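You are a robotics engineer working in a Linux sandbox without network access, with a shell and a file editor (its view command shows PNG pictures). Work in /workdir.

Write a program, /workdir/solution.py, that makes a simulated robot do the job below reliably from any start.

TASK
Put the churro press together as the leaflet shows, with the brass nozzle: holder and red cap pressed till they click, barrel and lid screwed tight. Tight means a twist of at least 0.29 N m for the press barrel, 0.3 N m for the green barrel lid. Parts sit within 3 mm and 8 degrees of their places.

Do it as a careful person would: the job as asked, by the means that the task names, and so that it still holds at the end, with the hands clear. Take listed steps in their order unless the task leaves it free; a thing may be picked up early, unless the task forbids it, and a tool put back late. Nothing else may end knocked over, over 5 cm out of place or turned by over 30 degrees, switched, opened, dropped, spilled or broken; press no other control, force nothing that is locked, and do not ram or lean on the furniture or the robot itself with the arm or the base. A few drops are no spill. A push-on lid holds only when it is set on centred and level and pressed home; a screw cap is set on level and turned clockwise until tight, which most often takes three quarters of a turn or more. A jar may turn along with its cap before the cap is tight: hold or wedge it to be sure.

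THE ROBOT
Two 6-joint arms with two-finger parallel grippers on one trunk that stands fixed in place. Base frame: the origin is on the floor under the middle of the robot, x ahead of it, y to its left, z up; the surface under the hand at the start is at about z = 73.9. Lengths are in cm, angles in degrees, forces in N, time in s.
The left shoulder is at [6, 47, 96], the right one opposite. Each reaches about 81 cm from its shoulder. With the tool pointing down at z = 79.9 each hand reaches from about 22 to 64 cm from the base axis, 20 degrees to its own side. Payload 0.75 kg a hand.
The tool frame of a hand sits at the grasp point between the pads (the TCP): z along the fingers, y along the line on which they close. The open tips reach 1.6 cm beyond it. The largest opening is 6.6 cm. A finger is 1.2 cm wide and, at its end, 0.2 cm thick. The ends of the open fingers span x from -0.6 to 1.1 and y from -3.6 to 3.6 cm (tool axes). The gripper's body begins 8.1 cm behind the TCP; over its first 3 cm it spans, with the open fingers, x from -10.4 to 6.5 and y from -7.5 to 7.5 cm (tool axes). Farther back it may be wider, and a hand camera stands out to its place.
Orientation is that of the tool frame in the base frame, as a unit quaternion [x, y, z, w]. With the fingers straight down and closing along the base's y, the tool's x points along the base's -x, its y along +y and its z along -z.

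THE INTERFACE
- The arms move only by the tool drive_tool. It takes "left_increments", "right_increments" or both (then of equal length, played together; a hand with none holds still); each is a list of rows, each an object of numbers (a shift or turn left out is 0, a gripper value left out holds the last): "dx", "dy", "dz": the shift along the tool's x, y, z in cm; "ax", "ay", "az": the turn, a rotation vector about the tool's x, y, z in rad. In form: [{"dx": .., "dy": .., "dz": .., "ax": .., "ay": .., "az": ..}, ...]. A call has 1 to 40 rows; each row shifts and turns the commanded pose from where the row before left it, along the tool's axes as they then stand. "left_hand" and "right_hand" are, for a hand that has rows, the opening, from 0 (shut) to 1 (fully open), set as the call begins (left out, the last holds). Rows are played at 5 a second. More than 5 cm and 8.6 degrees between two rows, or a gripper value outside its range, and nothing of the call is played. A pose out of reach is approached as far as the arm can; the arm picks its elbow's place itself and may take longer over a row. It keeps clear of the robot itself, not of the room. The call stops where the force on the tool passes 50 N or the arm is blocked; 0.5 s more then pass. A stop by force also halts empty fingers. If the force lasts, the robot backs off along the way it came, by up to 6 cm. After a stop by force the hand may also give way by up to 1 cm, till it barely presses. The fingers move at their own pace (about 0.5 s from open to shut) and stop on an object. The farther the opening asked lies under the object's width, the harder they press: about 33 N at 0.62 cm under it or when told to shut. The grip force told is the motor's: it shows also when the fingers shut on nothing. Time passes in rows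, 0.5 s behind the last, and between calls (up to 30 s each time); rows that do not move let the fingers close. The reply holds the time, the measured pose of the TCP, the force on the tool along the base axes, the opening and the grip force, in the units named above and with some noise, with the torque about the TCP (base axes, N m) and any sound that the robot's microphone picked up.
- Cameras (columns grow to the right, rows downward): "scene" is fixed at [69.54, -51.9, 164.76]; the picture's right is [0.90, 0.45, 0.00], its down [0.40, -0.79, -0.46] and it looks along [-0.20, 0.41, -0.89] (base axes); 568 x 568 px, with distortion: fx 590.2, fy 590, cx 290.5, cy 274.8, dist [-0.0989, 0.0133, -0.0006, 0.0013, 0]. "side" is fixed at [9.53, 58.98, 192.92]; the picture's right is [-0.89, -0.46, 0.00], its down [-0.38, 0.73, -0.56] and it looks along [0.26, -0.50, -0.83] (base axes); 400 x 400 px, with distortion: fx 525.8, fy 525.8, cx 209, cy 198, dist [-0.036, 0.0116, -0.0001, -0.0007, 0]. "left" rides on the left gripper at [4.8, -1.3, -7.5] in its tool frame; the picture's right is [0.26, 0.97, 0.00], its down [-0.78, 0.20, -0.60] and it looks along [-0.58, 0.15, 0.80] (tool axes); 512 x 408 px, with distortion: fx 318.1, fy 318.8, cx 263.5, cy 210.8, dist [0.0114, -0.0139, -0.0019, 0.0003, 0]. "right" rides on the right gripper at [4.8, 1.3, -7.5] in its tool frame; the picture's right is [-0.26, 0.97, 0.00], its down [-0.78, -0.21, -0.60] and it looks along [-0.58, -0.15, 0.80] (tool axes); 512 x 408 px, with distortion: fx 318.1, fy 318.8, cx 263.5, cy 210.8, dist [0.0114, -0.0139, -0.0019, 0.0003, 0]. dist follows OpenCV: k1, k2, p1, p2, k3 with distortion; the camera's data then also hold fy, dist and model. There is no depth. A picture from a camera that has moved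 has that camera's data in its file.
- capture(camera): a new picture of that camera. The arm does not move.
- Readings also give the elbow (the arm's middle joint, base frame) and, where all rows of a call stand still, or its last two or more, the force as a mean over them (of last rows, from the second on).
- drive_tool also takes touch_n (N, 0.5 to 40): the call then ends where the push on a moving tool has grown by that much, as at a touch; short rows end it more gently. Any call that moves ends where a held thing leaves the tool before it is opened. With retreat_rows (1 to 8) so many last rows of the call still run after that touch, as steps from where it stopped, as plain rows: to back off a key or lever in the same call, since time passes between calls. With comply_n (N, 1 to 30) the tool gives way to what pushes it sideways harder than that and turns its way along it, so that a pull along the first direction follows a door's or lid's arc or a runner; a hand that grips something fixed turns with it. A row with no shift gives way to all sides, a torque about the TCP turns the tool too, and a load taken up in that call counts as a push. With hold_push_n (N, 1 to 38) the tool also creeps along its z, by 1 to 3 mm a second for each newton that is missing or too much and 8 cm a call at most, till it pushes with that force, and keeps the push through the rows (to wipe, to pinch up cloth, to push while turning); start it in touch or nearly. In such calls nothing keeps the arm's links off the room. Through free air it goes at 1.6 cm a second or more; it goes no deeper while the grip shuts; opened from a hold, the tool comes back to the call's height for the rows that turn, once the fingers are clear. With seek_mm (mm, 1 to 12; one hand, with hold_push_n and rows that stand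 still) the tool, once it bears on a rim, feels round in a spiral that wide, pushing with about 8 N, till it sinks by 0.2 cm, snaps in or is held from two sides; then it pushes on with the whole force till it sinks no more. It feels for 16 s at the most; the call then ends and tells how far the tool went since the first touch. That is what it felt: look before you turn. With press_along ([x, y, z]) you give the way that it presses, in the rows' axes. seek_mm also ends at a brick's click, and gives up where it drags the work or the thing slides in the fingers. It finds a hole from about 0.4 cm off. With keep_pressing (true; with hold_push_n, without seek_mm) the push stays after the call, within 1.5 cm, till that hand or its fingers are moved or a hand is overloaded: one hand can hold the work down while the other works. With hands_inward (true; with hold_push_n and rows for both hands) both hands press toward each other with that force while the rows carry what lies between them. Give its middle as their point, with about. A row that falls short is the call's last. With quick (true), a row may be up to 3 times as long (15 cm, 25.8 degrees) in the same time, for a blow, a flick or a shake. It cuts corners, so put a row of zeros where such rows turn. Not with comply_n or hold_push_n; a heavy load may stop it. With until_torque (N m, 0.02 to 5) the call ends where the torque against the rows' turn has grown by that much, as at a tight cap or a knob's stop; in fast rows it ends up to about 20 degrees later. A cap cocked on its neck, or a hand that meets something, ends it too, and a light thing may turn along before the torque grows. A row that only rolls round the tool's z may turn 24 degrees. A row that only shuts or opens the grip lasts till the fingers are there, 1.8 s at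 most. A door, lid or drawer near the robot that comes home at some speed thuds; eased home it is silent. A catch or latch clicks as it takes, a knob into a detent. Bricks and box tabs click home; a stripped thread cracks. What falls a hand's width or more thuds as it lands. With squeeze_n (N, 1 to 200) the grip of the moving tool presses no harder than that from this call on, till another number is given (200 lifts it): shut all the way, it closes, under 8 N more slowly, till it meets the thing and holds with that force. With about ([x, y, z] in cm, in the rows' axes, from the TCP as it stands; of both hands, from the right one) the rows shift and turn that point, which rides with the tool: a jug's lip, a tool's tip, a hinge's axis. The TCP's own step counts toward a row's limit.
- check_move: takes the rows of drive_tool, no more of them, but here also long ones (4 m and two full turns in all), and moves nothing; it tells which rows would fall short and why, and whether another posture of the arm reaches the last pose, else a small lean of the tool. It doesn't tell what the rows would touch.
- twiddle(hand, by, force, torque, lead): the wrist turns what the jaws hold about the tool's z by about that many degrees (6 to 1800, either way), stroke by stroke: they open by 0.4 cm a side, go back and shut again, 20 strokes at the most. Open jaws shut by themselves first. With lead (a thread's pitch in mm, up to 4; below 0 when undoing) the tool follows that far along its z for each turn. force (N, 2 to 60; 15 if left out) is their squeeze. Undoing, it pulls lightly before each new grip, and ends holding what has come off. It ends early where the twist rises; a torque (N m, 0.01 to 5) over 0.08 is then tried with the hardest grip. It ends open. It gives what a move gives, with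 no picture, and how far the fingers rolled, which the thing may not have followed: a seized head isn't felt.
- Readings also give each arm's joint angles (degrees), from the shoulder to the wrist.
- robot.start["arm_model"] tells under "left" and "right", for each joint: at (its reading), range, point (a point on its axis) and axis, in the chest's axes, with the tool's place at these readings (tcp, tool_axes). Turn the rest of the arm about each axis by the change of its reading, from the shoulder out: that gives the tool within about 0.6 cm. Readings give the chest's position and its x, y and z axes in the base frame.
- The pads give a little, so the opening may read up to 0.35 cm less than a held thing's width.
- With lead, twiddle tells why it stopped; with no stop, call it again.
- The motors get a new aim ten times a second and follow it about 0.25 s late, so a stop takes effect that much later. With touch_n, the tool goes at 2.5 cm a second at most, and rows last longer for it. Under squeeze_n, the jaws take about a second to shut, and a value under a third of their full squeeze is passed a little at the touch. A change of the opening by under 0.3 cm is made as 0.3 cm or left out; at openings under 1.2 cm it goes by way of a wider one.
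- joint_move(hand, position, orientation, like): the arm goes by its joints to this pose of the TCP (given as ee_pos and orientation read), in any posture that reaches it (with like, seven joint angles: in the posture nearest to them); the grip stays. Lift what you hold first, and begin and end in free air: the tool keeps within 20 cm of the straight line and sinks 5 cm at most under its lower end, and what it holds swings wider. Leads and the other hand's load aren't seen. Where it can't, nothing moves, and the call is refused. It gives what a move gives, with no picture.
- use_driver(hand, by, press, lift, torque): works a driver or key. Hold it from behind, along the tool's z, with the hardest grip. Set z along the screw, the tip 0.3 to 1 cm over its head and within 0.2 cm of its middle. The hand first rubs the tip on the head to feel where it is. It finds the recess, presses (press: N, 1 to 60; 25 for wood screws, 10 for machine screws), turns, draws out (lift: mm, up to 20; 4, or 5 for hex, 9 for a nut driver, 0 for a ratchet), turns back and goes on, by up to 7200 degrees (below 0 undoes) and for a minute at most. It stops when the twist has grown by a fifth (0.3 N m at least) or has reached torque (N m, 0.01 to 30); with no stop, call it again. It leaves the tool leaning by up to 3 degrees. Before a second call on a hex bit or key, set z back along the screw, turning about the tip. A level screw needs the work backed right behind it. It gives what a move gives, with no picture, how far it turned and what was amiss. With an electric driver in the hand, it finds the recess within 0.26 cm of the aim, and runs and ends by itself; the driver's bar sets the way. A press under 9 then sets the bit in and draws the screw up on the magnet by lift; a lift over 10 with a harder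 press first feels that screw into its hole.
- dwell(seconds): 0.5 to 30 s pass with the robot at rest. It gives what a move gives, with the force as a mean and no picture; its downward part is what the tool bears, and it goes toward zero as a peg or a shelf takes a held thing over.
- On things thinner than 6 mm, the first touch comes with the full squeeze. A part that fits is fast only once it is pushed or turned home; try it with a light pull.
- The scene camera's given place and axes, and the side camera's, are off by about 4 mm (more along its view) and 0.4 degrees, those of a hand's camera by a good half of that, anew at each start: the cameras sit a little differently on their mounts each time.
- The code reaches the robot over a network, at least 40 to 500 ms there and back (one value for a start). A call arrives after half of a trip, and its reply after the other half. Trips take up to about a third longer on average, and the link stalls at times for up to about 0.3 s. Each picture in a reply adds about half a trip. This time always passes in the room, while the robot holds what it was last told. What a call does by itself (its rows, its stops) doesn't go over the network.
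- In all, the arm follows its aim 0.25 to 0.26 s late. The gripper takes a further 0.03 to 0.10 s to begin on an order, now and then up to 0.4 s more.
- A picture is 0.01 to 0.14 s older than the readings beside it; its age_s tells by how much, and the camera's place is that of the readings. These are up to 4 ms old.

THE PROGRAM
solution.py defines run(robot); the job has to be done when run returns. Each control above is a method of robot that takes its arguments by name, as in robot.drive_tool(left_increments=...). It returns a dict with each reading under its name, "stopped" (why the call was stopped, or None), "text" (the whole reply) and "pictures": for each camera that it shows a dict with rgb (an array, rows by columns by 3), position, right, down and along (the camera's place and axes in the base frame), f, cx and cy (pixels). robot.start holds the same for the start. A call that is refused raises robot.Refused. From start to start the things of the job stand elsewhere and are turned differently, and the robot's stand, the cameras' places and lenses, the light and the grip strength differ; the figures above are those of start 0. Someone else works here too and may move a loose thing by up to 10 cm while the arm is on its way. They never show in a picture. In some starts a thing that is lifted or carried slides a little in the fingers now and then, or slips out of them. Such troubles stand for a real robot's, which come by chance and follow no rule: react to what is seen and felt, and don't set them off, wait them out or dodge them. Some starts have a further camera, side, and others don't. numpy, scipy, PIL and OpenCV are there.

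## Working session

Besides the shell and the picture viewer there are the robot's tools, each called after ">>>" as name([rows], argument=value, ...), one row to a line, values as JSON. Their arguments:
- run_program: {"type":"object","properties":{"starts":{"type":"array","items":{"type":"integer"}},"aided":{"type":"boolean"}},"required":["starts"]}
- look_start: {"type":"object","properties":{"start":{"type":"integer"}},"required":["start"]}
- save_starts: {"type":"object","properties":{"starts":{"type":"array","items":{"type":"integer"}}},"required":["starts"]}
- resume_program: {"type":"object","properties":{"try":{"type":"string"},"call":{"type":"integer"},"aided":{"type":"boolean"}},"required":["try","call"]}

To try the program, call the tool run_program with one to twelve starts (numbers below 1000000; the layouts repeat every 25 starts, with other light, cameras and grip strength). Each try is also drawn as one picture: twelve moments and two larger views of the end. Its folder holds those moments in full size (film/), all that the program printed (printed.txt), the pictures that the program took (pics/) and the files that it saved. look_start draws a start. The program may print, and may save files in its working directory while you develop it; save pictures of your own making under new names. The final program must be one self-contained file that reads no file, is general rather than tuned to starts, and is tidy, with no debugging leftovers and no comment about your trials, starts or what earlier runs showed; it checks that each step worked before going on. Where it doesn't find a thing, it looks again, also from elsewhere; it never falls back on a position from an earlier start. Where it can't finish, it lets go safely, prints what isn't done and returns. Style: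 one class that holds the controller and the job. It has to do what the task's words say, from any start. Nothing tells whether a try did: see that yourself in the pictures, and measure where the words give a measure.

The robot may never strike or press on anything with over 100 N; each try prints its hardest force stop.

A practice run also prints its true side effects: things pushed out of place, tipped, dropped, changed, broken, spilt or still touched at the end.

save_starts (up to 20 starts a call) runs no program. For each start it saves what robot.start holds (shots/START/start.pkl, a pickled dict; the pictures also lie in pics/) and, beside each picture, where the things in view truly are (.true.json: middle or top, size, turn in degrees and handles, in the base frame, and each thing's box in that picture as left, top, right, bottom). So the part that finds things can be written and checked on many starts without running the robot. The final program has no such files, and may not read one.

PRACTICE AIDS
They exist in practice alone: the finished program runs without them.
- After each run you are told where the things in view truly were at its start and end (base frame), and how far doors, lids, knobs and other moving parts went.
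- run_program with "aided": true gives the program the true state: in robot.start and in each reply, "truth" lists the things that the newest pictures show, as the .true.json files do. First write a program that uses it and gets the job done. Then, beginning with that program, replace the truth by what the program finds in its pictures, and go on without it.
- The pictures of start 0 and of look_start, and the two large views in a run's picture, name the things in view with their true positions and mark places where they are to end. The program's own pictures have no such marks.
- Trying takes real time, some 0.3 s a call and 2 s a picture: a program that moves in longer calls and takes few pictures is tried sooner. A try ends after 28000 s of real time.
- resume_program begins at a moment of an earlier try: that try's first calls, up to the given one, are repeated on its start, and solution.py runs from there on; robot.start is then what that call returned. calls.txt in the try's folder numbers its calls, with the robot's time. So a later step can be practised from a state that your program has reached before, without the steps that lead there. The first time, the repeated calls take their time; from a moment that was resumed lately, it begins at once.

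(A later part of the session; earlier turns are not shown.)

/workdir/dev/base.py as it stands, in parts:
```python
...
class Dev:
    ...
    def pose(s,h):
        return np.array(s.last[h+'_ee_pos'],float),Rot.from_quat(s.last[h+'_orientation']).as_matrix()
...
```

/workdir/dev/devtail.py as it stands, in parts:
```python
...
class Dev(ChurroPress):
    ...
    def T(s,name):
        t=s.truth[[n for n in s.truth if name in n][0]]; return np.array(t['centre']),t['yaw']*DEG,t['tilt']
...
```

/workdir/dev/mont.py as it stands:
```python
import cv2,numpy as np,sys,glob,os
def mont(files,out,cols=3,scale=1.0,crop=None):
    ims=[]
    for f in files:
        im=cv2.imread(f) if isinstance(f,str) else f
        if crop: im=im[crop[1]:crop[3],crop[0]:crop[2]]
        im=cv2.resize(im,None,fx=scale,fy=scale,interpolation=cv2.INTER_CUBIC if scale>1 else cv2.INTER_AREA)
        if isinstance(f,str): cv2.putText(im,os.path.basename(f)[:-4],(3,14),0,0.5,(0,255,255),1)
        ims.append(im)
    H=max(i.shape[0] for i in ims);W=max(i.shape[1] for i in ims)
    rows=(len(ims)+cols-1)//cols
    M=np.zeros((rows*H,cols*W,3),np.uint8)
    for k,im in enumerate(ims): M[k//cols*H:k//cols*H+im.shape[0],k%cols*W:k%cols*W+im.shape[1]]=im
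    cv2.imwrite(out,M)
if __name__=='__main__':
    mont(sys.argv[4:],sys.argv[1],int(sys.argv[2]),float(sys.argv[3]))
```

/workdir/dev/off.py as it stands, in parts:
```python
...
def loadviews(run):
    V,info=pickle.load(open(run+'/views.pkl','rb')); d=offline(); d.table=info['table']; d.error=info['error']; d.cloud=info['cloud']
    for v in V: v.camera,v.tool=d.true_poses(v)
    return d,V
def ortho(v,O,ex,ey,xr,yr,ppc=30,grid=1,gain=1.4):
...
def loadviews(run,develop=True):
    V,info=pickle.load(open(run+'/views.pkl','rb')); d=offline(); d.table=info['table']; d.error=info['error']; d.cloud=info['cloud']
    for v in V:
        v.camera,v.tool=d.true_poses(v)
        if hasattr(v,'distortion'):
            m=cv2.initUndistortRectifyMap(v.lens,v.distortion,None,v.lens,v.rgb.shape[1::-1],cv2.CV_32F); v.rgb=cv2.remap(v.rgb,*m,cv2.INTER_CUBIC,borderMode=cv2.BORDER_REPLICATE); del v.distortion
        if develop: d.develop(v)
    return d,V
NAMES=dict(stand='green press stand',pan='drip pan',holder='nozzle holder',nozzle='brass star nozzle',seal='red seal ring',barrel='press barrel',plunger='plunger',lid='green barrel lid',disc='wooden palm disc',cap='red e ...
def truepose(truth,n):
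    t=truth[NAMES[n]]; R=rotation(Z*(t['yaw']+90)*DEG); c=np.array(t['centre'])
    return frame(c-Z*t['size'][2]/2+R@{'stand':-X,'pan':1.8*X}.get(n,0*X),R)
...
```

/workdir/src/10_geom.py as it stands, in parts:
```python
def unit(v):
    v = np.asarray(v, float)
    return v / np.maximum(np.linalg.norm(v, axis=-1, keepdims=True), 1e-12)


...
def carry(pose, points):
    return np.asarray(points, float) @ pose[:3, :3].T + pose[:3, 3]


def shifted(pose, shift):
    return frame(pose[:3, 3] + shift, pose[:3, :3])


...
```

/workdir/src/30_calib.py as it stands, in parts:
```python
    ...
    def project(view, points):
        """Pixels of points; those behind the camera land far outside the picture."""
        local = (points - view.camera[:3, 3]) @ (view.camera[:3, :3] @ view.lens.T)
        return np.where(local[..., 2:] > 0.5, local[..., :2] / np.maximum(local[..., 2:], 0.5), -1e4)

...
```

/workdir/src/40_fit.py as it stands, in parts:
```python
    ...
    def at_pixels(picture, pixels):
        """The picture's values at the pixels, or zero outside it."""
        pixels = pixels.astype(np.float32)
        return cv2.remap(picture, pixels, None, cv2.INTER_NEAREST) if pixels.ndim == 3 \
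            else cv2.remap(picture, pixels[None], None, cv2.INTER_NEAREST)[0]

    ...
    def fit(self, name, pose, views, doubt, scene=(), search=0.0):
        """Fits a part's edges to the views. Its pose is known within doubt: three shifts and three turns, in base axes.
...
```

>>> run_program(starts=[1,3,7,8,10,11,13,14,15,22], aided=true)

```text
start 1: the program ran to its end; ended at 85 s after 42 calls; force stops 0; side effects: none; picture: runs/012_start1/film.png
truly, at the start (base frame, cm): green press stand middle [49.7, 19.0, 78.1], turned -78.0 degrees; drip pan middle [49.1, 49.1, 75.8], turned -85.0 degrees; brass star nozzle middle [54.1, 31.9, 76.8], turned 97.0 degrees; red seal ring middle [41.1, 43.3, 74.8], turned -85.0 degrees; plunger middle [59.6, -7.8, 81.2], turned -127.0 degrees; wooden palm disc middle [56.2, -17.0, 75.2], turned -36.0 degrees; nozzle holder middle [43.6, 3.1, 76.1], turned 6.0 degrees; press barrel middle [56.1, 2.7, 80.1], turned -86.0 degrees; green barrel lid middle [48.0, -7.3, 75.4], turned -25.0 degrees; red end cap middle [44.2, -14.5, 75.2], turned -109.0 degrees; plain steel nozzle middle [45.5, 35.4, 76.9], turned -85.0 degrees; nozzle tray middle [48.0, 42.1, 76.1], turned -85.0 degrees; plunger tray middle [51.4, -7.2, 74.4], turned -86.0 degrees; churro press leaflet middle [75.9, 24.7, 87.0], turned -89.0 degrees
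truly, at the end (base frame, cm): green press stand middle [49.7, 19.0, 78.1], turned -78.0 degrees; drip pan middle [49.1, 49.1, 75.8], turned -85.0 degrees; brass star nozzle middle [54.1, 31.9, 76.8], turned 97.0 degrees; red seal ring middle [41.1, 43.3, 74.8], turned -85.0 degrees; plunger middle [59.6, -7.8, 81.2], turned -127.0 degrees; wooden palm disc middle [56.2, -17.0, 75.2], turned -36.0 degrees; nozzle holder middle [43.6, 3.1, 76.1], turned 6.0 degrees; press barrel middle [56.1, 2.7, 80.1], turned -86.0 degrees; green barrel lid middle [48.0, -7.3, 75.4], turned -25.0 degrees; red end cap middle [44.2, -14.5, 75.2], turned -109.0 degrees; plain steel nozzle middle [45.5, 35.4, 76.9], turned -85.0 degrees; nozzle tray middle [48.0, 42.1, 76.1], turned -85.0 degrees

start 3: the program ran to its end; ended at 94 s after 42 calls; force stops 0; side effects: none; picture: runs/012_start3/film.png
truly, at the start (base frame, cm): green press stand middle [55.1, -0.7, 78.6], turned 78.0 degrees; drip pan middle [56.9, 30.0, 76.3], turned -93.0 degrees; brass star nozzle middle [59.7, 16.5, 77.4], turned -93.0 degrees; red seal ring middle [48.2, 25.2, 75.3], turned -93.0 degrees; plunger middle [57.6, -22.3, 81.7], turned 91.0 degrees; wooden palm disc middle [55.3, -35.6, 75.7], turned 62.0 degrees; nozzle holder middle [45.1, -15.8, 76.6], turned -111.0 degrees; press barrel middle [57.9, -15.1, 77.8], turned -32.0 degrees; green barrel lid middle [47.1, -28.2, 75.9], turned 4.0 degrees; red end cap middle [38.8, -30.4, 75.1], turned -123.0 degrees; plunger tray middle [52.7, -26.2, 74.9], turned -92.0 degrees; plain steel nozzle middle [51.7, 16.9, 77.4], turned -93.0 degrees; nozzle tray middle [55.0, 23.2, 76.6], turned -93.0 degrees; red napkin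 middle [60.4, -55.0, 76.8], its own corners [[52.3, -48.3, 74.3], [52.6, -58.8, 74.3], [59.8, -64.6, 72.1], [71.7, -47.9, 74.4]], 29% lying open
truly, at the end (base frame, cm): green press stand middle [55.1, -0.7, 78.6], turned 78.0 degrees; drip pan middle [56.9, 30.0, 76.3], turned -93.0 degrees; brass star nozzle middle [59.7, 16.5, 77.4], turned -93.0 degrees; red seal ring middle [48.2, 25.2, 75.3], turned -93.0 degrees; plunger middle [57.6, -22.3, 81.7], turned 91.0 degrees; wooden palm disc middle [55.3, -35.6, 75.7], turned 62.0 degrees; nozzle holder middle [45.1, -15.8, 76.6], turned -111.0 degrees; press barrel middle [57.9, -15.1, 77.8], turned -32.0 degrees; green barrel lid middle [47.1, -28.2, 75.9], turned 4.0 degrees; red end cap middle [38.8, -30.4, 75.1], turned -123.0 degrees; plunger tray middle [52.7, -26.2, 74.9], turned -92.0 degrees; plain steel nozzle middle [51.7, 16.9, 77.4], turned -93.0 degrees; nozzle tray middle [55.0, 23.2, 76.6], turned -93.0 degrees

start 7: the program ran to its end; ended at 82 s after 42 calls; force stops 0; side effects: none; picture: runs/012_start7/film.png
truly, at the start (base frame, cm): green press stand middle [50.0, 10.4, 78.6], turned -92.0 degrees; drip pan middle [49.5, 41.6, 76.2], turned -176.0 degrees; brass star nozzle middle [52.5, 29.6, 77.4], turned -87.0 degrees; red seal ring middle [39.7, 44.1, 75.3], turned 52.0 degrees; plunger middle [54.1, -13.7, 81.7], turned -88.0 degrees; wooden palm disc middle [50.3, -24.8, 75.6], turned -157.0 degrees; nozzle holder middle [42.8, -5.1, 76.5], turned -88.0 degrees; press barrel middle [53.7, -4.7, 80.6], turned -88.0 degrees; green barrel lid middle [44.2, -14.4, 75.9], turned -178.0 degrees; red end cap middle [39.5, -21.2, 75.6], turned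 176.0 degrees; plain steel nozzle middle [44.5, 29.2, 77.4], turned -87.0 degrees; plunger tray middle [48.6, -14.4, 74.8], turned -88.0 degrees; nozzle tray middle [47.1, 35.9, 76.5], turned -87.0 degrees
truly, at the end (base frame, cm): green press stand middle [50.0, 10.4, 78.6], turned -92.0 degrees; drip pan middle [49.5, 41.6, 76.2], turned -176.0 degrees; brass star nozzle middle [52.5, 29.6, 77.4], turned -87.0 degrees; red seal ring middle [39.7, 44.1, 75.3], turned 52.0 degrees; plunger middle [54.1, -13.7, 81.7], turned -88.0 degrees; wooden palm disc middle [50.3, -24.8, 75.6], turned -157.0 degrees; nozzle holder middle [42.8, -5.1, 76.5], turned -88.0 degrees; press barrel middle [53.7, -4.7, 80.6], turned -88.0 degrees; green barrel lid middle [44.2, -14.4, 75.9], turned -178.0 degrees; red end cap middle [39.5, -21.2, 75.6], turned 176.0 degrees; plain steel nozzle middle [44.5, 29.2, 77.4], turned -87.0 degrees; nozzle tray middle [47.1, 35.9, 76.5], turned -87.0 degrees; plunger tray middle [48.6, -14.4, 74.8], turned -88.0 degrees; red napkin middle [60.3, -41.5, 76.8], its own corners [[51.6, -35.6, 74.3], [52.9, -46.0, 74.3], [60.7, -51.1, 72.1], [70.8, -33.3, 74.3]], 29% lying open
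truly, parts that move: front door knob turns from 0 (shut) to 55 (open) degrees: -0 at the start, -0 to -0 on the way, -0 at the end

start 8: the program ran to its end; ended at 89 s after 42 calls; force stops 0; side effects: none; picture: runs/012_start8/film.png
truly, at the start (base frame, cm): green press stand middle [47.8, 3.8, 79.0], turned 73.0 degrees; drip pan middle [59.1, 34.1, 76.7], turned -96.0 degrees; brass star nozzle middle [61.6, 25.1, 77.7], turned 113.0 degrees; red seal ring middle [50.1, 30.0, 75.7], turned -96.0 degrees; plunger middle [59.2, -21.9, 82.1], turned -95.0 degrees; wooden palm disc middle [54.3, -30.1, 76.1], turned -131.0 degrees; nozzle holder middle [49.0, -12.0, 77.0], turned -95.0 degrees; press barrel middle [60.9, -13.7, 78.2], turned -143.0 degrees; green barrel lid middle [49.8, -20.9, 76.3], turned -104.0 degrees; red end cap middle [40.1, -21.8, 75.5], turned 115.0 degrees; plunger tray middle [53.7, -21.9, 75.3], turned -95.0 degrees; plain steel nozzle middle [53.0, 21.4, 77.8], turned -96.0 degrees
truly, at the end (base frame, cm): green press stand middle [47.8, 3.8, 79.0], turned 73.0 degrees; drip pan middle [59.1, 34.1, 76.7], turned -96.0 degrees; brass star nozzle middle [61.6, 25.1, 77.7], turned 113.0 degrees; red seal ring middle [50.1, 30.0, 75.7], turned -96.0 degrees; plunger middle [59.2, -21.9, 82.1], turned -95.0 degrees; wooden palm disc middle [54.3, -30.1, 76.1], turned -131.0 degrees; nozzle holder middle [49.0, -12.0, 77.0], turned -95.0 degrees; press barrel middle [60.9, -13.7, 78.2], turned -143.0 degrees; green barrel lid middle [49.8, -20.9, 76.3], turned -104.0 degrees; red end cap middle [40.1, -21.8, 75.5], turned 115.0 degrees; plain steel nozzle middle [53.0, 21.4, 77.8], turned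 -96.0 degrees; plunger tray middle [53.7, -21.9, 75.3], turned -95.0 degrees; nozzle tray middle [56.7, 27.6, 77.0], turned -96.0 degrees

start 10: the program ran to its end; ended at 95 s after 42 calls; force stops 0; side effects: none; picture: runs/012_start10/film.png
truly, at the start (base frame, cm): green press stand middle [51.3, 0.9, 79.1], turned -85.0 degrees; drip pan middle [53.0, 31.7, 76.8], turned -98.0 degrees; brass star nozzle middle [40.1, 20.0, 77.7], turned -78.0 degrees; red seal ring middle [43.9, 27.9, 75.8], turned -98.0 degrees; plunger middle [55.9, -25.8, 82.2], turned 46.0 degrees; wooden palm disc middle [50.3, -34.0, 76.2], turned 165.0 degrees; nozzle holder middle [44.9, -12.7, 77.1], turned 64.0 degrees; press barrel middle [53.4, -15.7, 78.1], turned -48.0 degrees; green barrel lid middle [44.0, -23.0, 76.4], turned -97.0 degrees; red end cap middle [40.5, -29.9, 76.2], turned 129.0 degrees; plain steel nozzle middle [46.4, 19.3, 77.9], turned -98.0 degrees; plunger tray middle [49.4, -24.2, 75.4], turned -97.0 degrees; nozzle tray middle [50.4, 25.3, 77.1], turned -98.0 degrees
truly, at the end (base frame, cm): green press stand middle [51.3, 0.9, 79.1], turned -85.0 degrees; drip pan middle [53.0, 31.7, 76.8], turned -98.0 degrees; brass star nozzle middle [40.1, 20.0, 77.7], turned -78.0 degrees; red seal ring middle [43.9, 27.9, 75.8], turned -98.0 degrees; plunger middle [55.9, -25.8, 82.2], turned 46.0 degrees; wooden palm disc middle [50.3, -34.0, 76.2], turned 165.0 degrees; nozzle holder middle [44.9, -12.7, 77.1], turned 64.0 degrees; press barrel middle [53.4, -15.7, 78.1], turned -48.0 degrees; green barrel lid middle [44.0, -23.0, 76.4], turned -97.0 degrees; red end cap middle [40.5, -29.9, 76.2], turned 129.0 degrees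; plain steel nozzle middle [46.4, 19.3, 77.9], turned -98.0 degrees; plunger tray middle [49.4, -24.2, 75.4], turned -97.0 degrees; nozzle tray middle [50.4, 25.3, 77.1], turned -98.0 degrees; red napkin middle [55.7, -52.9, 77.3], its own corners [[47.7, -46.2, 74.9], [47.9, -56.6, 74.9], [55.0, -62.5, 72.6], [67.1, -46.0, 74.9]], 29% lying open
truly, parts that move: front door knob turns from 0 (shut) to 55 (open) degrees: -0 at the start, -0 to -0 on the way, -0 at the end

start 11: the program ran to its end; ended at 90 s after 42 calls; force stops 0; side effects: none; picture: runs/012_start11/film.png
truly, at the start (base frame, cm): green press stand middle [52.3, 3.4, 79.3], turned -92.0 degrees; drip pan middle [56.0, 35.1, 77.0], turned -92.0 degrees; brass star nozzle middle [43.7, 13.9, 77.3], turned 87.0 degrees; red seal ring middle [47.3, 30.3, 76.0], turned -92.0 degrees; plunger middle [60.1, -19.5, 82.4], turned 179.0 degrees; wooden palm disc middle [50.8, -29.5, 76.4], turned 164.0 degrees; nozzle holder middle [45.9, -10.0, 77.3], turned -11.0 degrees; press barrel middle [58.5, -11.7, 81.3], turned -92.0 degrees; green barrel lid middle [47.2, -20.4, 76.6], turned -92.0 degrees; red end cap middle [43.6, -27.4, 76.4], turned 57.0 degrees; plain steel nozzle middle [50.9, 22.0, 78.1], turned -92.0 degrees; nozzle tray middle [54.1, 28.4, 77.3], turned -92.0 degrees; plunger tray middle [52.7, -21.1, 75.6], turned -92.0 degrees
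truly, at the end (base frame, cm): green press stand middle [52.3, 3.4, 79.3], turned -92.0 degrees; drip pan middle [56.0, 35.1, 77.0], turned -92.0 degrees; brass star nozzle middle [43.7, 13.9, 77.3], turned 87.0 degrees; red seal ring middle [47.3, 30.3, 76.0], turned -92.0 degrees; plunger middle [60.1, -19.5, 82.4], turned 179.0 degrees; wooden palm disc middle [50.8, -29.5, 76.4], turned 164.0 degrees; nozzle holder middle [45.9, -10.0, 77.3], turned -11.0 degrees; press barrel middle [58.5, -11.7, 81.3], turned -92.0 degrees; green barrel lid middle [47.2, -20.4, 76.6], turned -92.0 degrees; red end cap middle [43.6, -27.4, 76.4], turned 57.0 degrees; plain steel nozzle middle [50.9, 22.0, 78.1], turned -92.0 degrees; nozzle tray middle [54.1, 28.4, 77.3], turned -92.0 degrees; plunger tray middle [52.7, -21.1, 75.6], turned -92.0 degrees

start 13: the program ran to its end; ended at 82 s after 42 calls; force stops 0; side effects: none; picture: runs/012_start13/film.png
truly, at the start (base frame, cm): green press stand middle [45.8, 3.5, 78.2], turned -103.0 degrees; drip pan middle [59.1, 31.5, 75.9], turned 0.0 degrees; brass star nozzle middle [58.9, 20.9, 77.0], turned -90.0 degrees; red seal ring middle [47.9, 37.0, 74.9], turned 19.0 degrees; plunger middle [63.3, -22.3, 81.3], turned 106.0 degrees; wooden palm disc middle [62.8, -31.9, 75.3], turned 147.0 degrees; nozzle holder middle [49.1, -13.6, 76.2], turned -89.0 degrees; press barrel middle [61.9, -13.9, 77.5], turned 147.0 degrees; green barrel lid middle [49.5, -25.1, 75.5], turned -26.0 degrees; red end cap middle [41.1, -17.7, 74.7], turned -30.0 degrees; plain steel nozzle middle [50.9, 20.9, 77.0], turned -90.0 degrees; plunger tray middle [54.9, -22.9, 74.5], turned -89.0 degrees;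 nozzle tray middle [53.9, 27.4, 76.2], turned -90.0 degrees
truly, at the end (base frame, cm): green press stand middle [45.8, 3.5, 78.2], turned -103.0 degrees; drip pan middle [59.1, 31.5, 75.9], turned 0.0 degrees; brass star nozzle middle [58.9, 20.9, 77.0], turned -90.0 degrees; red seal ring middle [47.9, 37.0, 74.9], turned 19.0 degrees; plunger middle [63.3, -22.3, 81.3], turned 106.0 degrees; wooden palm disc middle [62.8, -31.9, 75.3], turned 147.0 degrees; nozzle holder middle [49.1, -13.6, 76.2], turned -89.0 degrees; press barrel middle [61.9, -13.9, 77.5], turned 147.0 degrees; green barrel lid middle [49.5, -25.1, 75.5], turned -26.0 degrees; red end cap middle [41.1, -17.7, 74.7], turned -30.0 degrees; plain steel nozzle middle [50.9, 20.9, 77.0], turned -90.0 degrees; nozzle tray middle [53.9, 27.4, 76.2], turned -90.0 degrees; plunger tray middle [54.9, -22.9, 74.5], turned -89.0 degrees

start 14: the program ran to its end; ended at 82 s after 42 calls; force stops 0; side effects: none; picture: runs/012_start14/film.png
truly, at the start (base frame, cm): green press stand middle [50.3, -7.3, 78.7], turned -89.0 degrees; drip pan middle [50.5, 25.5, 76.3], turned -89.0 degrees; brass star nozzle middle [58.4, 14.1, 77.3], turned 94.0 degrees; red seal ring middle [42.1, 20.3, 75.4], turned -89.0 degrees; plunger middle [52.2, -31.8, 81.8], turned 144.0 degrees; wooden palm disc middle [55.0, -39.6, 75.7], turned -89.0 degrees; nozzle holder middle [41.2, -20.2, 76.6], turned -64.0 degrees; press barrel middle [51.6, -22.0, 77.6], turned -170.0 degrees; green barrel lid middle [41.9, -31.5, 76.0], turned 149.0 degrees; red end cap middle [45.9, -41.8, 75.7], turned 76.0 degrees; plunger tray middle [49.4, -30.9, 74.9], turned -89.0 degrees; plain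 steel nozzle middle [46.0, 12.1, 77.5], turned -89.0 degrees; nozzle tray middle [48.9, 18.6, 76.6], turned -89.0 degrees; churro press leaflet middle [73.3, -15.8, 87.6], turned -89.0 degrees; red napkin middle [58.6, -59.2, 76.8], its own corners [[50.2, -53.0, 74.4], [51.0, -63.4, 74.4], [58.5, -68.8, 72.1], [69.4, -51.5, 74.4]], 29% lying open
truly, at the end (base frame, cm): green press stand middle [50.3, -7.3, 78.7], turned -89.0 degrees; drip pan middle [50.5, 25.5, 76.3], turned -89.0 degrees; brass star nozzle middle [58.4, 14.1, 77.3], turned 94.0 degrees; red seal ring middle [42.1, 20.3, 75.4], turned -89.0 degrees; plunger middle [52.2, -31.8, 81.8], turned 144.0 degrees; wooden palm disc middle [55.0, -39.6, 75.7], turned -89.0 degrees; nozzle holder middle [41.2, -20.2, 76.6], turned -64.0 degrees; press barrel middle [51.6, -22.0, 77.6], turned -170.0 degrees; green barrel lid middle [41.9, -31.5, 76.0], turned 149.0 degrees; red end cap middle [45.9, -41.8, 75.7], turned 76.0 degrees; plunger tray middle [49.4, -30.9, 74.9], turned -89.0 degrees; plain steel nozzle middle [46.0, 12.1, 77.5], turned -89.0 degrees; small teal t-shirt middle [58.3, 44.5, 78.1], its own corners (two of the hem, then the upper outer ends) [[51.7, 44.3, 74.8], [56.3, 44.6, 74.8], [61.7, 35.6, 75.6], [53.4, 49.5, 74.8]], the middle of its top edge [67.4, 42.4, 74.9], 18% lying open; nozzle tray middle [48.9, 18.6, 76.6], turned -89.0 degrees; white washing tub middle [58.1, 43.7, 76.8], turned -89.0 degrees

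start 15: the program ran to its end; ended at 89 s after 42 calls; force stops 0; side effects: none; picture: runs/012_start15/film.png
truly, at the start (base frame, cm): green press stand middle [53.9, -8.2, 78.1], turned 95.0 degrees; drip pan middle [59.7, 23.3, 75.7], turned -98.0 degrees; brass star nozzle middle [61.0, 9.7, 76.9], turned -98.0 degrees; red seal ring middle [50.5, 19.5, 74.8], turned -98.0 degrees; plunger middle [55.1, -33.3, 81.2], turned 18.0 degrees; wooden palm disc middle [51.8, -42.6, 75.1], turned -92.0 degrees; nozzle holder middle [47.7, -22.8, 76.0], turned -94.0 degrees; press barrel middle [58.7, -23.5, 80.1], turned -94.0 degrees; green barrel lid middle [47.1, -31.8, 75.4], turned -94.0 degrees; red end cap middle [43.0, -37.7, 75.1], turned 171.0 degrees; plunger tray middle [52.6, -32.6, 74.3], turned -94.0 degrees; plain steel nozzle middle [53.1, 10.8, 76.9], turned -98.0 degrees; nozzle tray middle [57.0, 16.8, 76.0], turned -98.0 degrees
truly, at the end (base frame, cm): green press stand middle [53.9, -8.2, 78.1], turned 95.0 degrees; drip pan middle [59.7, 23.3, 75.7], turned -98.0 degrees; brass star nozzle middle [61.0, 9.7, 76.9], turned -98.0 degrees; red seal ring middle [50.5, 19.5, 74.8], turned -98.0 degrees; plunger middle [55.1, -33.3, 81.2], turned 18.0 degrees; wooden palm disc middle [51.8, -42.6, 75.1], turned -92.0 degrees; nozzle holder middle [47.7, -22.8, 76.0], turned -94.0 degrees; press barrel middle [58.7, -23.5, 80.1], turned -94.0 degrees; green barrel lid middle [47.1, -31.8, 75.4], turned -94.0 degrees; red end cap middle [43.0, -37.7, 75.1], turned 171.0 degrees; plunger tray middle [52.6, -32.6, 74.3], turned -94.0 degrees

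start 22: the program ran to its end; ended at 85 s after 42 calls; force stops 0; side effects: none; picture: runs/012_start22/film.png
truly, at the start (base frame, cm): green press stand middle [49.3, 13.4, 79.3], turned -81.0 degrees; drip pan middle [48.7, 44.2, 77.0], turned -88.0 degrees; brass star nozzle middle [56.8, 30.6, 78.0], turned 49.0 degrees; red seal ring middle [40.3, 38.8, 76.0], turned -88.0 degrees; plunger middle [54.5, -13.5, 82.4], turned -33.0 degrees; wooden palm disc middle [58.0, -20.4, 76.4], turned -81.0 degrees; nozzle holder middle [41.8, -3.4, 77.3], turned 53.0 degrees; press barrel middle [52.8, -7.6, 78.3], turned -120.0 degrees; green barrel lid middle [46.2, -16.0, 76.6], turned 78.0 degrees; red end cap middle [44.0, -25.8, 76.4], turned 178.0 degrees; plain steel nozzle middle [44.4, 30.7, 78.1], turned -88.0 degrees; nozzle tray middle [47.2, 37.3, 77.3], turned -88.0 degrees; plunger tray middle [51.2, -12.5, 75.6], turned -81.0 degrees; churro press leaflet middle [76.7, 16.4, 88.2], turned -91.0 degrees
truly, at the end (base frame, cm): green press stand middle [49.3, 13.4, 79.3], turned -81.0 degrees; drip pan middle [48.7, 44.2, 77.0], turned -88.0 degrees; brass star nozzle middle [56.8, 30.6, 78.0], turned 49.0 degrees; red seal ring middle [40.3, 38.8, 76.0], turned -88.0 degrees; plunger middle [54.5, -13.5, 82.4], turned -33.0 degrees; wooden palm disc middle [58.0, -20.4, 76.4], turned -81.0 degrees; nozzle holder middle [41.8, -3.4, 77.3], turned 53.0 degrees; press barrel middle [52.8, -7.6, 78.3], turned -120.0 degrees; green barrel lid middle [46.2, -16.0, 76.6], turned 78.0 degrees; red end cap middle [44.0, -25.8, 76.4], turned 178.0 degrees; plain steel nozzle middle [44.4, 30.7, 78.1], turned -88.0 degrees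; nozzle tray middle [47.2, 37.3, 77.3], turned -88.0 degrees; red napkin middle [59.7, -40.9, 77.5], its own corners [[51.1, -34.9, 75.0], [52.2, -45.3, 75.0], [59.9, -50.6, 72.8], [70.3, -33.0, 75.1]], 29% lying open; plunger tray middle [51.2, -12.5, 75.6], turned -81.0 degrees
truly, parts that move: front door knob turns from 0 (shut) to 55 (open) degrees: -0 at the start, -0 to -0 on the way, -0 at the end; front door latch bolt slides from 0 (shut) to 13 (open) mm: -0 at the start, -0 to -0 on the way, -0 at the end
```

```bash
cd /workdir; cat > /tmp/a.py <<'EOF'
exec(open('/workdir/dev/off.py').read())
import collections
C=collections.defaultdict(list); ims=[]
for s in(1,3,7,8,10,11,13,14,15,22):
    d,V=loadviews(f'runs/012_start{s}'); T=V[-1].truth; out=[]
    P=truepose(T,'stand'); f=d.fit('stand',P,V,[.5,.5,.3,.01,.01,.03],search=.8); off=f.pose[:3,3]-P[:3,3]
    print(s,'table',round(d.table-T[NAMES['stand']]['foot_top_z'][0],2),off,round(f.score,2),end=' | ')
    for n in d.parts:
        if T[NAMES[n]]['tilt']>30: continue
        P=shifted(truepose(T,n),off); f=d.fit(n,P,V,[.3,.3,.2,.01,.01,.03],search=.3); print(n,round(f.score,2),round(np.linalg.norm(f.pose[:3,3]-P[:3,3]),2),end=' ')
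        e=d.parts[n].edges; sp=carry(f.pose,e[:,:3]-.2*unit(e[:,6:9]+e[:,9:12]))[::7]
        c=np.vstack([d.at_pixels(v.rgb,d.project(v,sp))[d.at_pixels(v.clear,d.project(v,sp))>0] for v in V]).astype(float)+8
        C[n].append(np.median(np.log(np.c_[c[:,0]/c[:,1],c[:,2]/c[:,1],c[:,1]/100]),0))
    print()
    for n,sp in(('tray',truepose(T,'right_tray')[:3,3]+[-8,-11,1]),('table',[33,0,d.table]),('decoy',truepose(T,'decoy')[:3,3]+[1.4,0,4.7])):
        sp=np.array([sp])+off; c=np.vstack([d.at_pixels(v.rgb,d.project(v,sp))[d.at_pixels(v.clear,d.project(v,sp))>0] for v in V]).astype(float)+8
        C[n].append(np.median(np.log(np.c_[c[:,0]/c[:,1],c[:,2]/c[:,1],c[:,1]/100]),0))
    if s==13:
        P=shifted(truepose(T,'left_tray'),off); O=P[:3,3]
        for v,z in((V[3],4.6),(V[1],4.6),(V[1],1.2)): ims.append(ortho(v,O+z*Z,X,Y,(-13,13),(-15,15),23))
        print(T.get('white washing tub'),T.get('churro press leaflet'))
for n,c in C.items(): print(n,np.mean(c,0),np.min(c,0),np.max(c,0))
mont(ims,'pics/m1.png',3)
EOF
python3 /tmp/a.py
```

```text
1 table -0.02 [ 0.68 -0.14 -0.03] 0.53 | stand 0.53 0.0 pan 0.62 0.12 holder 0.61 0.11 nozzle 0.41 0.18 seal 0.69 0.1 barrel 0.62 0.12 plunger 0.51 0.22 lid 0.61 0.2 disc 0.63 0.13 cap 0.59 0.12 
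3 table -0.04 [-0.09  0.26 -0.1 ] 0.54 | stand 0.54 0.01 pan 0.56 0.17 holder 0.58 0.11 nozzle 0.42 0.19 seal 0.71 0.19 plunger 0.55 0.21 lid 0.59 0.14 disc 0.64 0.11 cap 0.6 0.19 
7 table 0.12 [-0.2  -0.4  -0.05] 0.49 | stand 0.49 0.0 pan 0.54 0.4 holder 0.62 0.18 nozzle 0.45 0.3 seal 0.72 0.45 barrel 0.58 0.07 plunger 0.51 0.23 lid 0.58 0.24 disc 0.58 0.36 cap 0.53 0.32 
8 table -0.04 [0.39 0.01 0.06] 0.59 | stand 0.59 0.0 pan 0.6 0.34 holder 0.61 0.14 nozzle 0.41 0.2 seal 0.77 0.15 plunger 0.52 0.1 lid 0.6 0.12 disc 0.64 0.07 cap 0.62 0.18 
10 table -0.0 [-0.03  0.07 -0.02] 0.5 | stand 0.5 0.0 pan 0.6 0.11 holder 0.6 0.09 nozzle 0.44 0.13 seal 0.69 0.14 plunger 0.55 0.19 lid 0.58 0.16 disc 0.62 0.17 cap 0.58 0.13 
11 table -0.06 [ 0.12  0.39 -0.03] 0.51 | stand 0.51 0.0 pan 0.58 0.22 holder 0.6 0.11 nozzle 0.51 0.15 seal 0.73 0.18 barrel 0.59 0.14 plunger 0.5 0.17 lid 0.58 0.18 disc 0.62 0.24 cap 0.56 0.16 
13 table -0.06 [ 0.51 -0.38  0.02] 0.56 | stand 0.56 0.0 pan 0.59 0.22 holder 0.62 0.14 nozzle 0.48 0.17 seal 0.81 0.19 plunger 0.52 0.07 lid 0.61 0.05 disc 0.61 0.11 cap 0.64 0.08 
{'name': 'white washing tub', 'centre': [63.4, 52.3, 76.4], 'size': [18.0, 26.0, 5.0], 'yaw': -90.0, 'tilt': 0, 'foot_top_z': [73.9, 78.9]} {'name': 'churro press leaflet', 'centre': [81.4, 1.5, 87.2], 'size': [42.0, 19.3, 26.5], 'yaw': -93.0, 'tilt': 0, 'foot_top_z': [73.9, 100.4]}
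14 table -0.08 [-0.36  0.01 -0.22] 0.51 | stand 0.51 0.0 pan 0.6 0.24 holder 0.56 0.14 nozzle 0.39 0.21 seal 0.67 0.3 plunger 0.55 0.23 lid 0.56 0.24 disc 0.52 0.26 cap 0.55 0.29 
15 table 0.08 [-0.32 -0.11  0.  ] 0.56 | stand 0.56 0.0 pan 0.61 0.11 holder 0.6 0.13 nozzle 0.43 0.11 seal 0.77 0.1 barrel 0.57 0.15 plunger 0.59 0.19 lid 0.55 0.16 disc 0.57 0.2 cap 0.56 0.19 
22 table -0.06 [-0.2   0.22 -0.11] 0.51 | stand 0.51 0.0 pan 0.6 0.17 holder 0.59 0.05 nozzle 0.41 0.13 seal 0.66 0.1 plunger 0.48 0.16 lid 0.57 0.14 disc 0.57 0.2 cap 0.52 0.17 
stand [-0.27 -0.33 -0.24] [-0.3  -0.38 -0.42] [-0.23 -0.21 -0.02]
pan [ 0.04 -0.12 -0.08] [ 0.01 -0.19 -0.25] [ 0.09 -0.03  0.12]
holder [ 0.06 -0.16  0.24] [ 0.04 -0.23  0.01] [ 0.1  -0.05  0.42]
nozzle [ 0.23 -0.5   0.14] [ 0.15 -0.66 -0.07] [ 0.31 -0.29  0.44]
seal [ 0.92 -0.33 -0.42] [ 0.88 -0.62 -0.65] [ 0.97 -0.23 -0.27]
barrel [ 0.1 -0.2  0.1] [ 0.07 -0.24 -0.07] [ 0.11 -0.17  0.2 ]
plunger [ 0.06 -0.15  0.14] [ 0.03 -0.22 -0.11] [ 0.09 -0.06  0.28]
lid [-0.32 -0.26 -0.2 ] [-0.39 -0.33 -0.48] [-0.26 -0.16  0.02]
disc [ 0.27 -0.23 -0.31] [ 0.24 -0.32 -0.62] [ 0.3  -0.09 -0.16]
cap [ 0.99 -0.45 -0.44] [ 0.88 -1.14 -0.73] [ 1.08 -0.18 -0.24]
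tray [-0.19  0.11  0.32] [-0.24  0.02 -0.  ] [-0.13  0.2   0.49]
table [ 0.14 -0.43  0.65] [ 0.03 -0.62  0.5 ] [ 0.24 -0.23  0.89]
decoy [ 0.08 -0.21  0.36] [ 0.05 -0.26  0.17] [ 0.13 -0.14  0.58]
```

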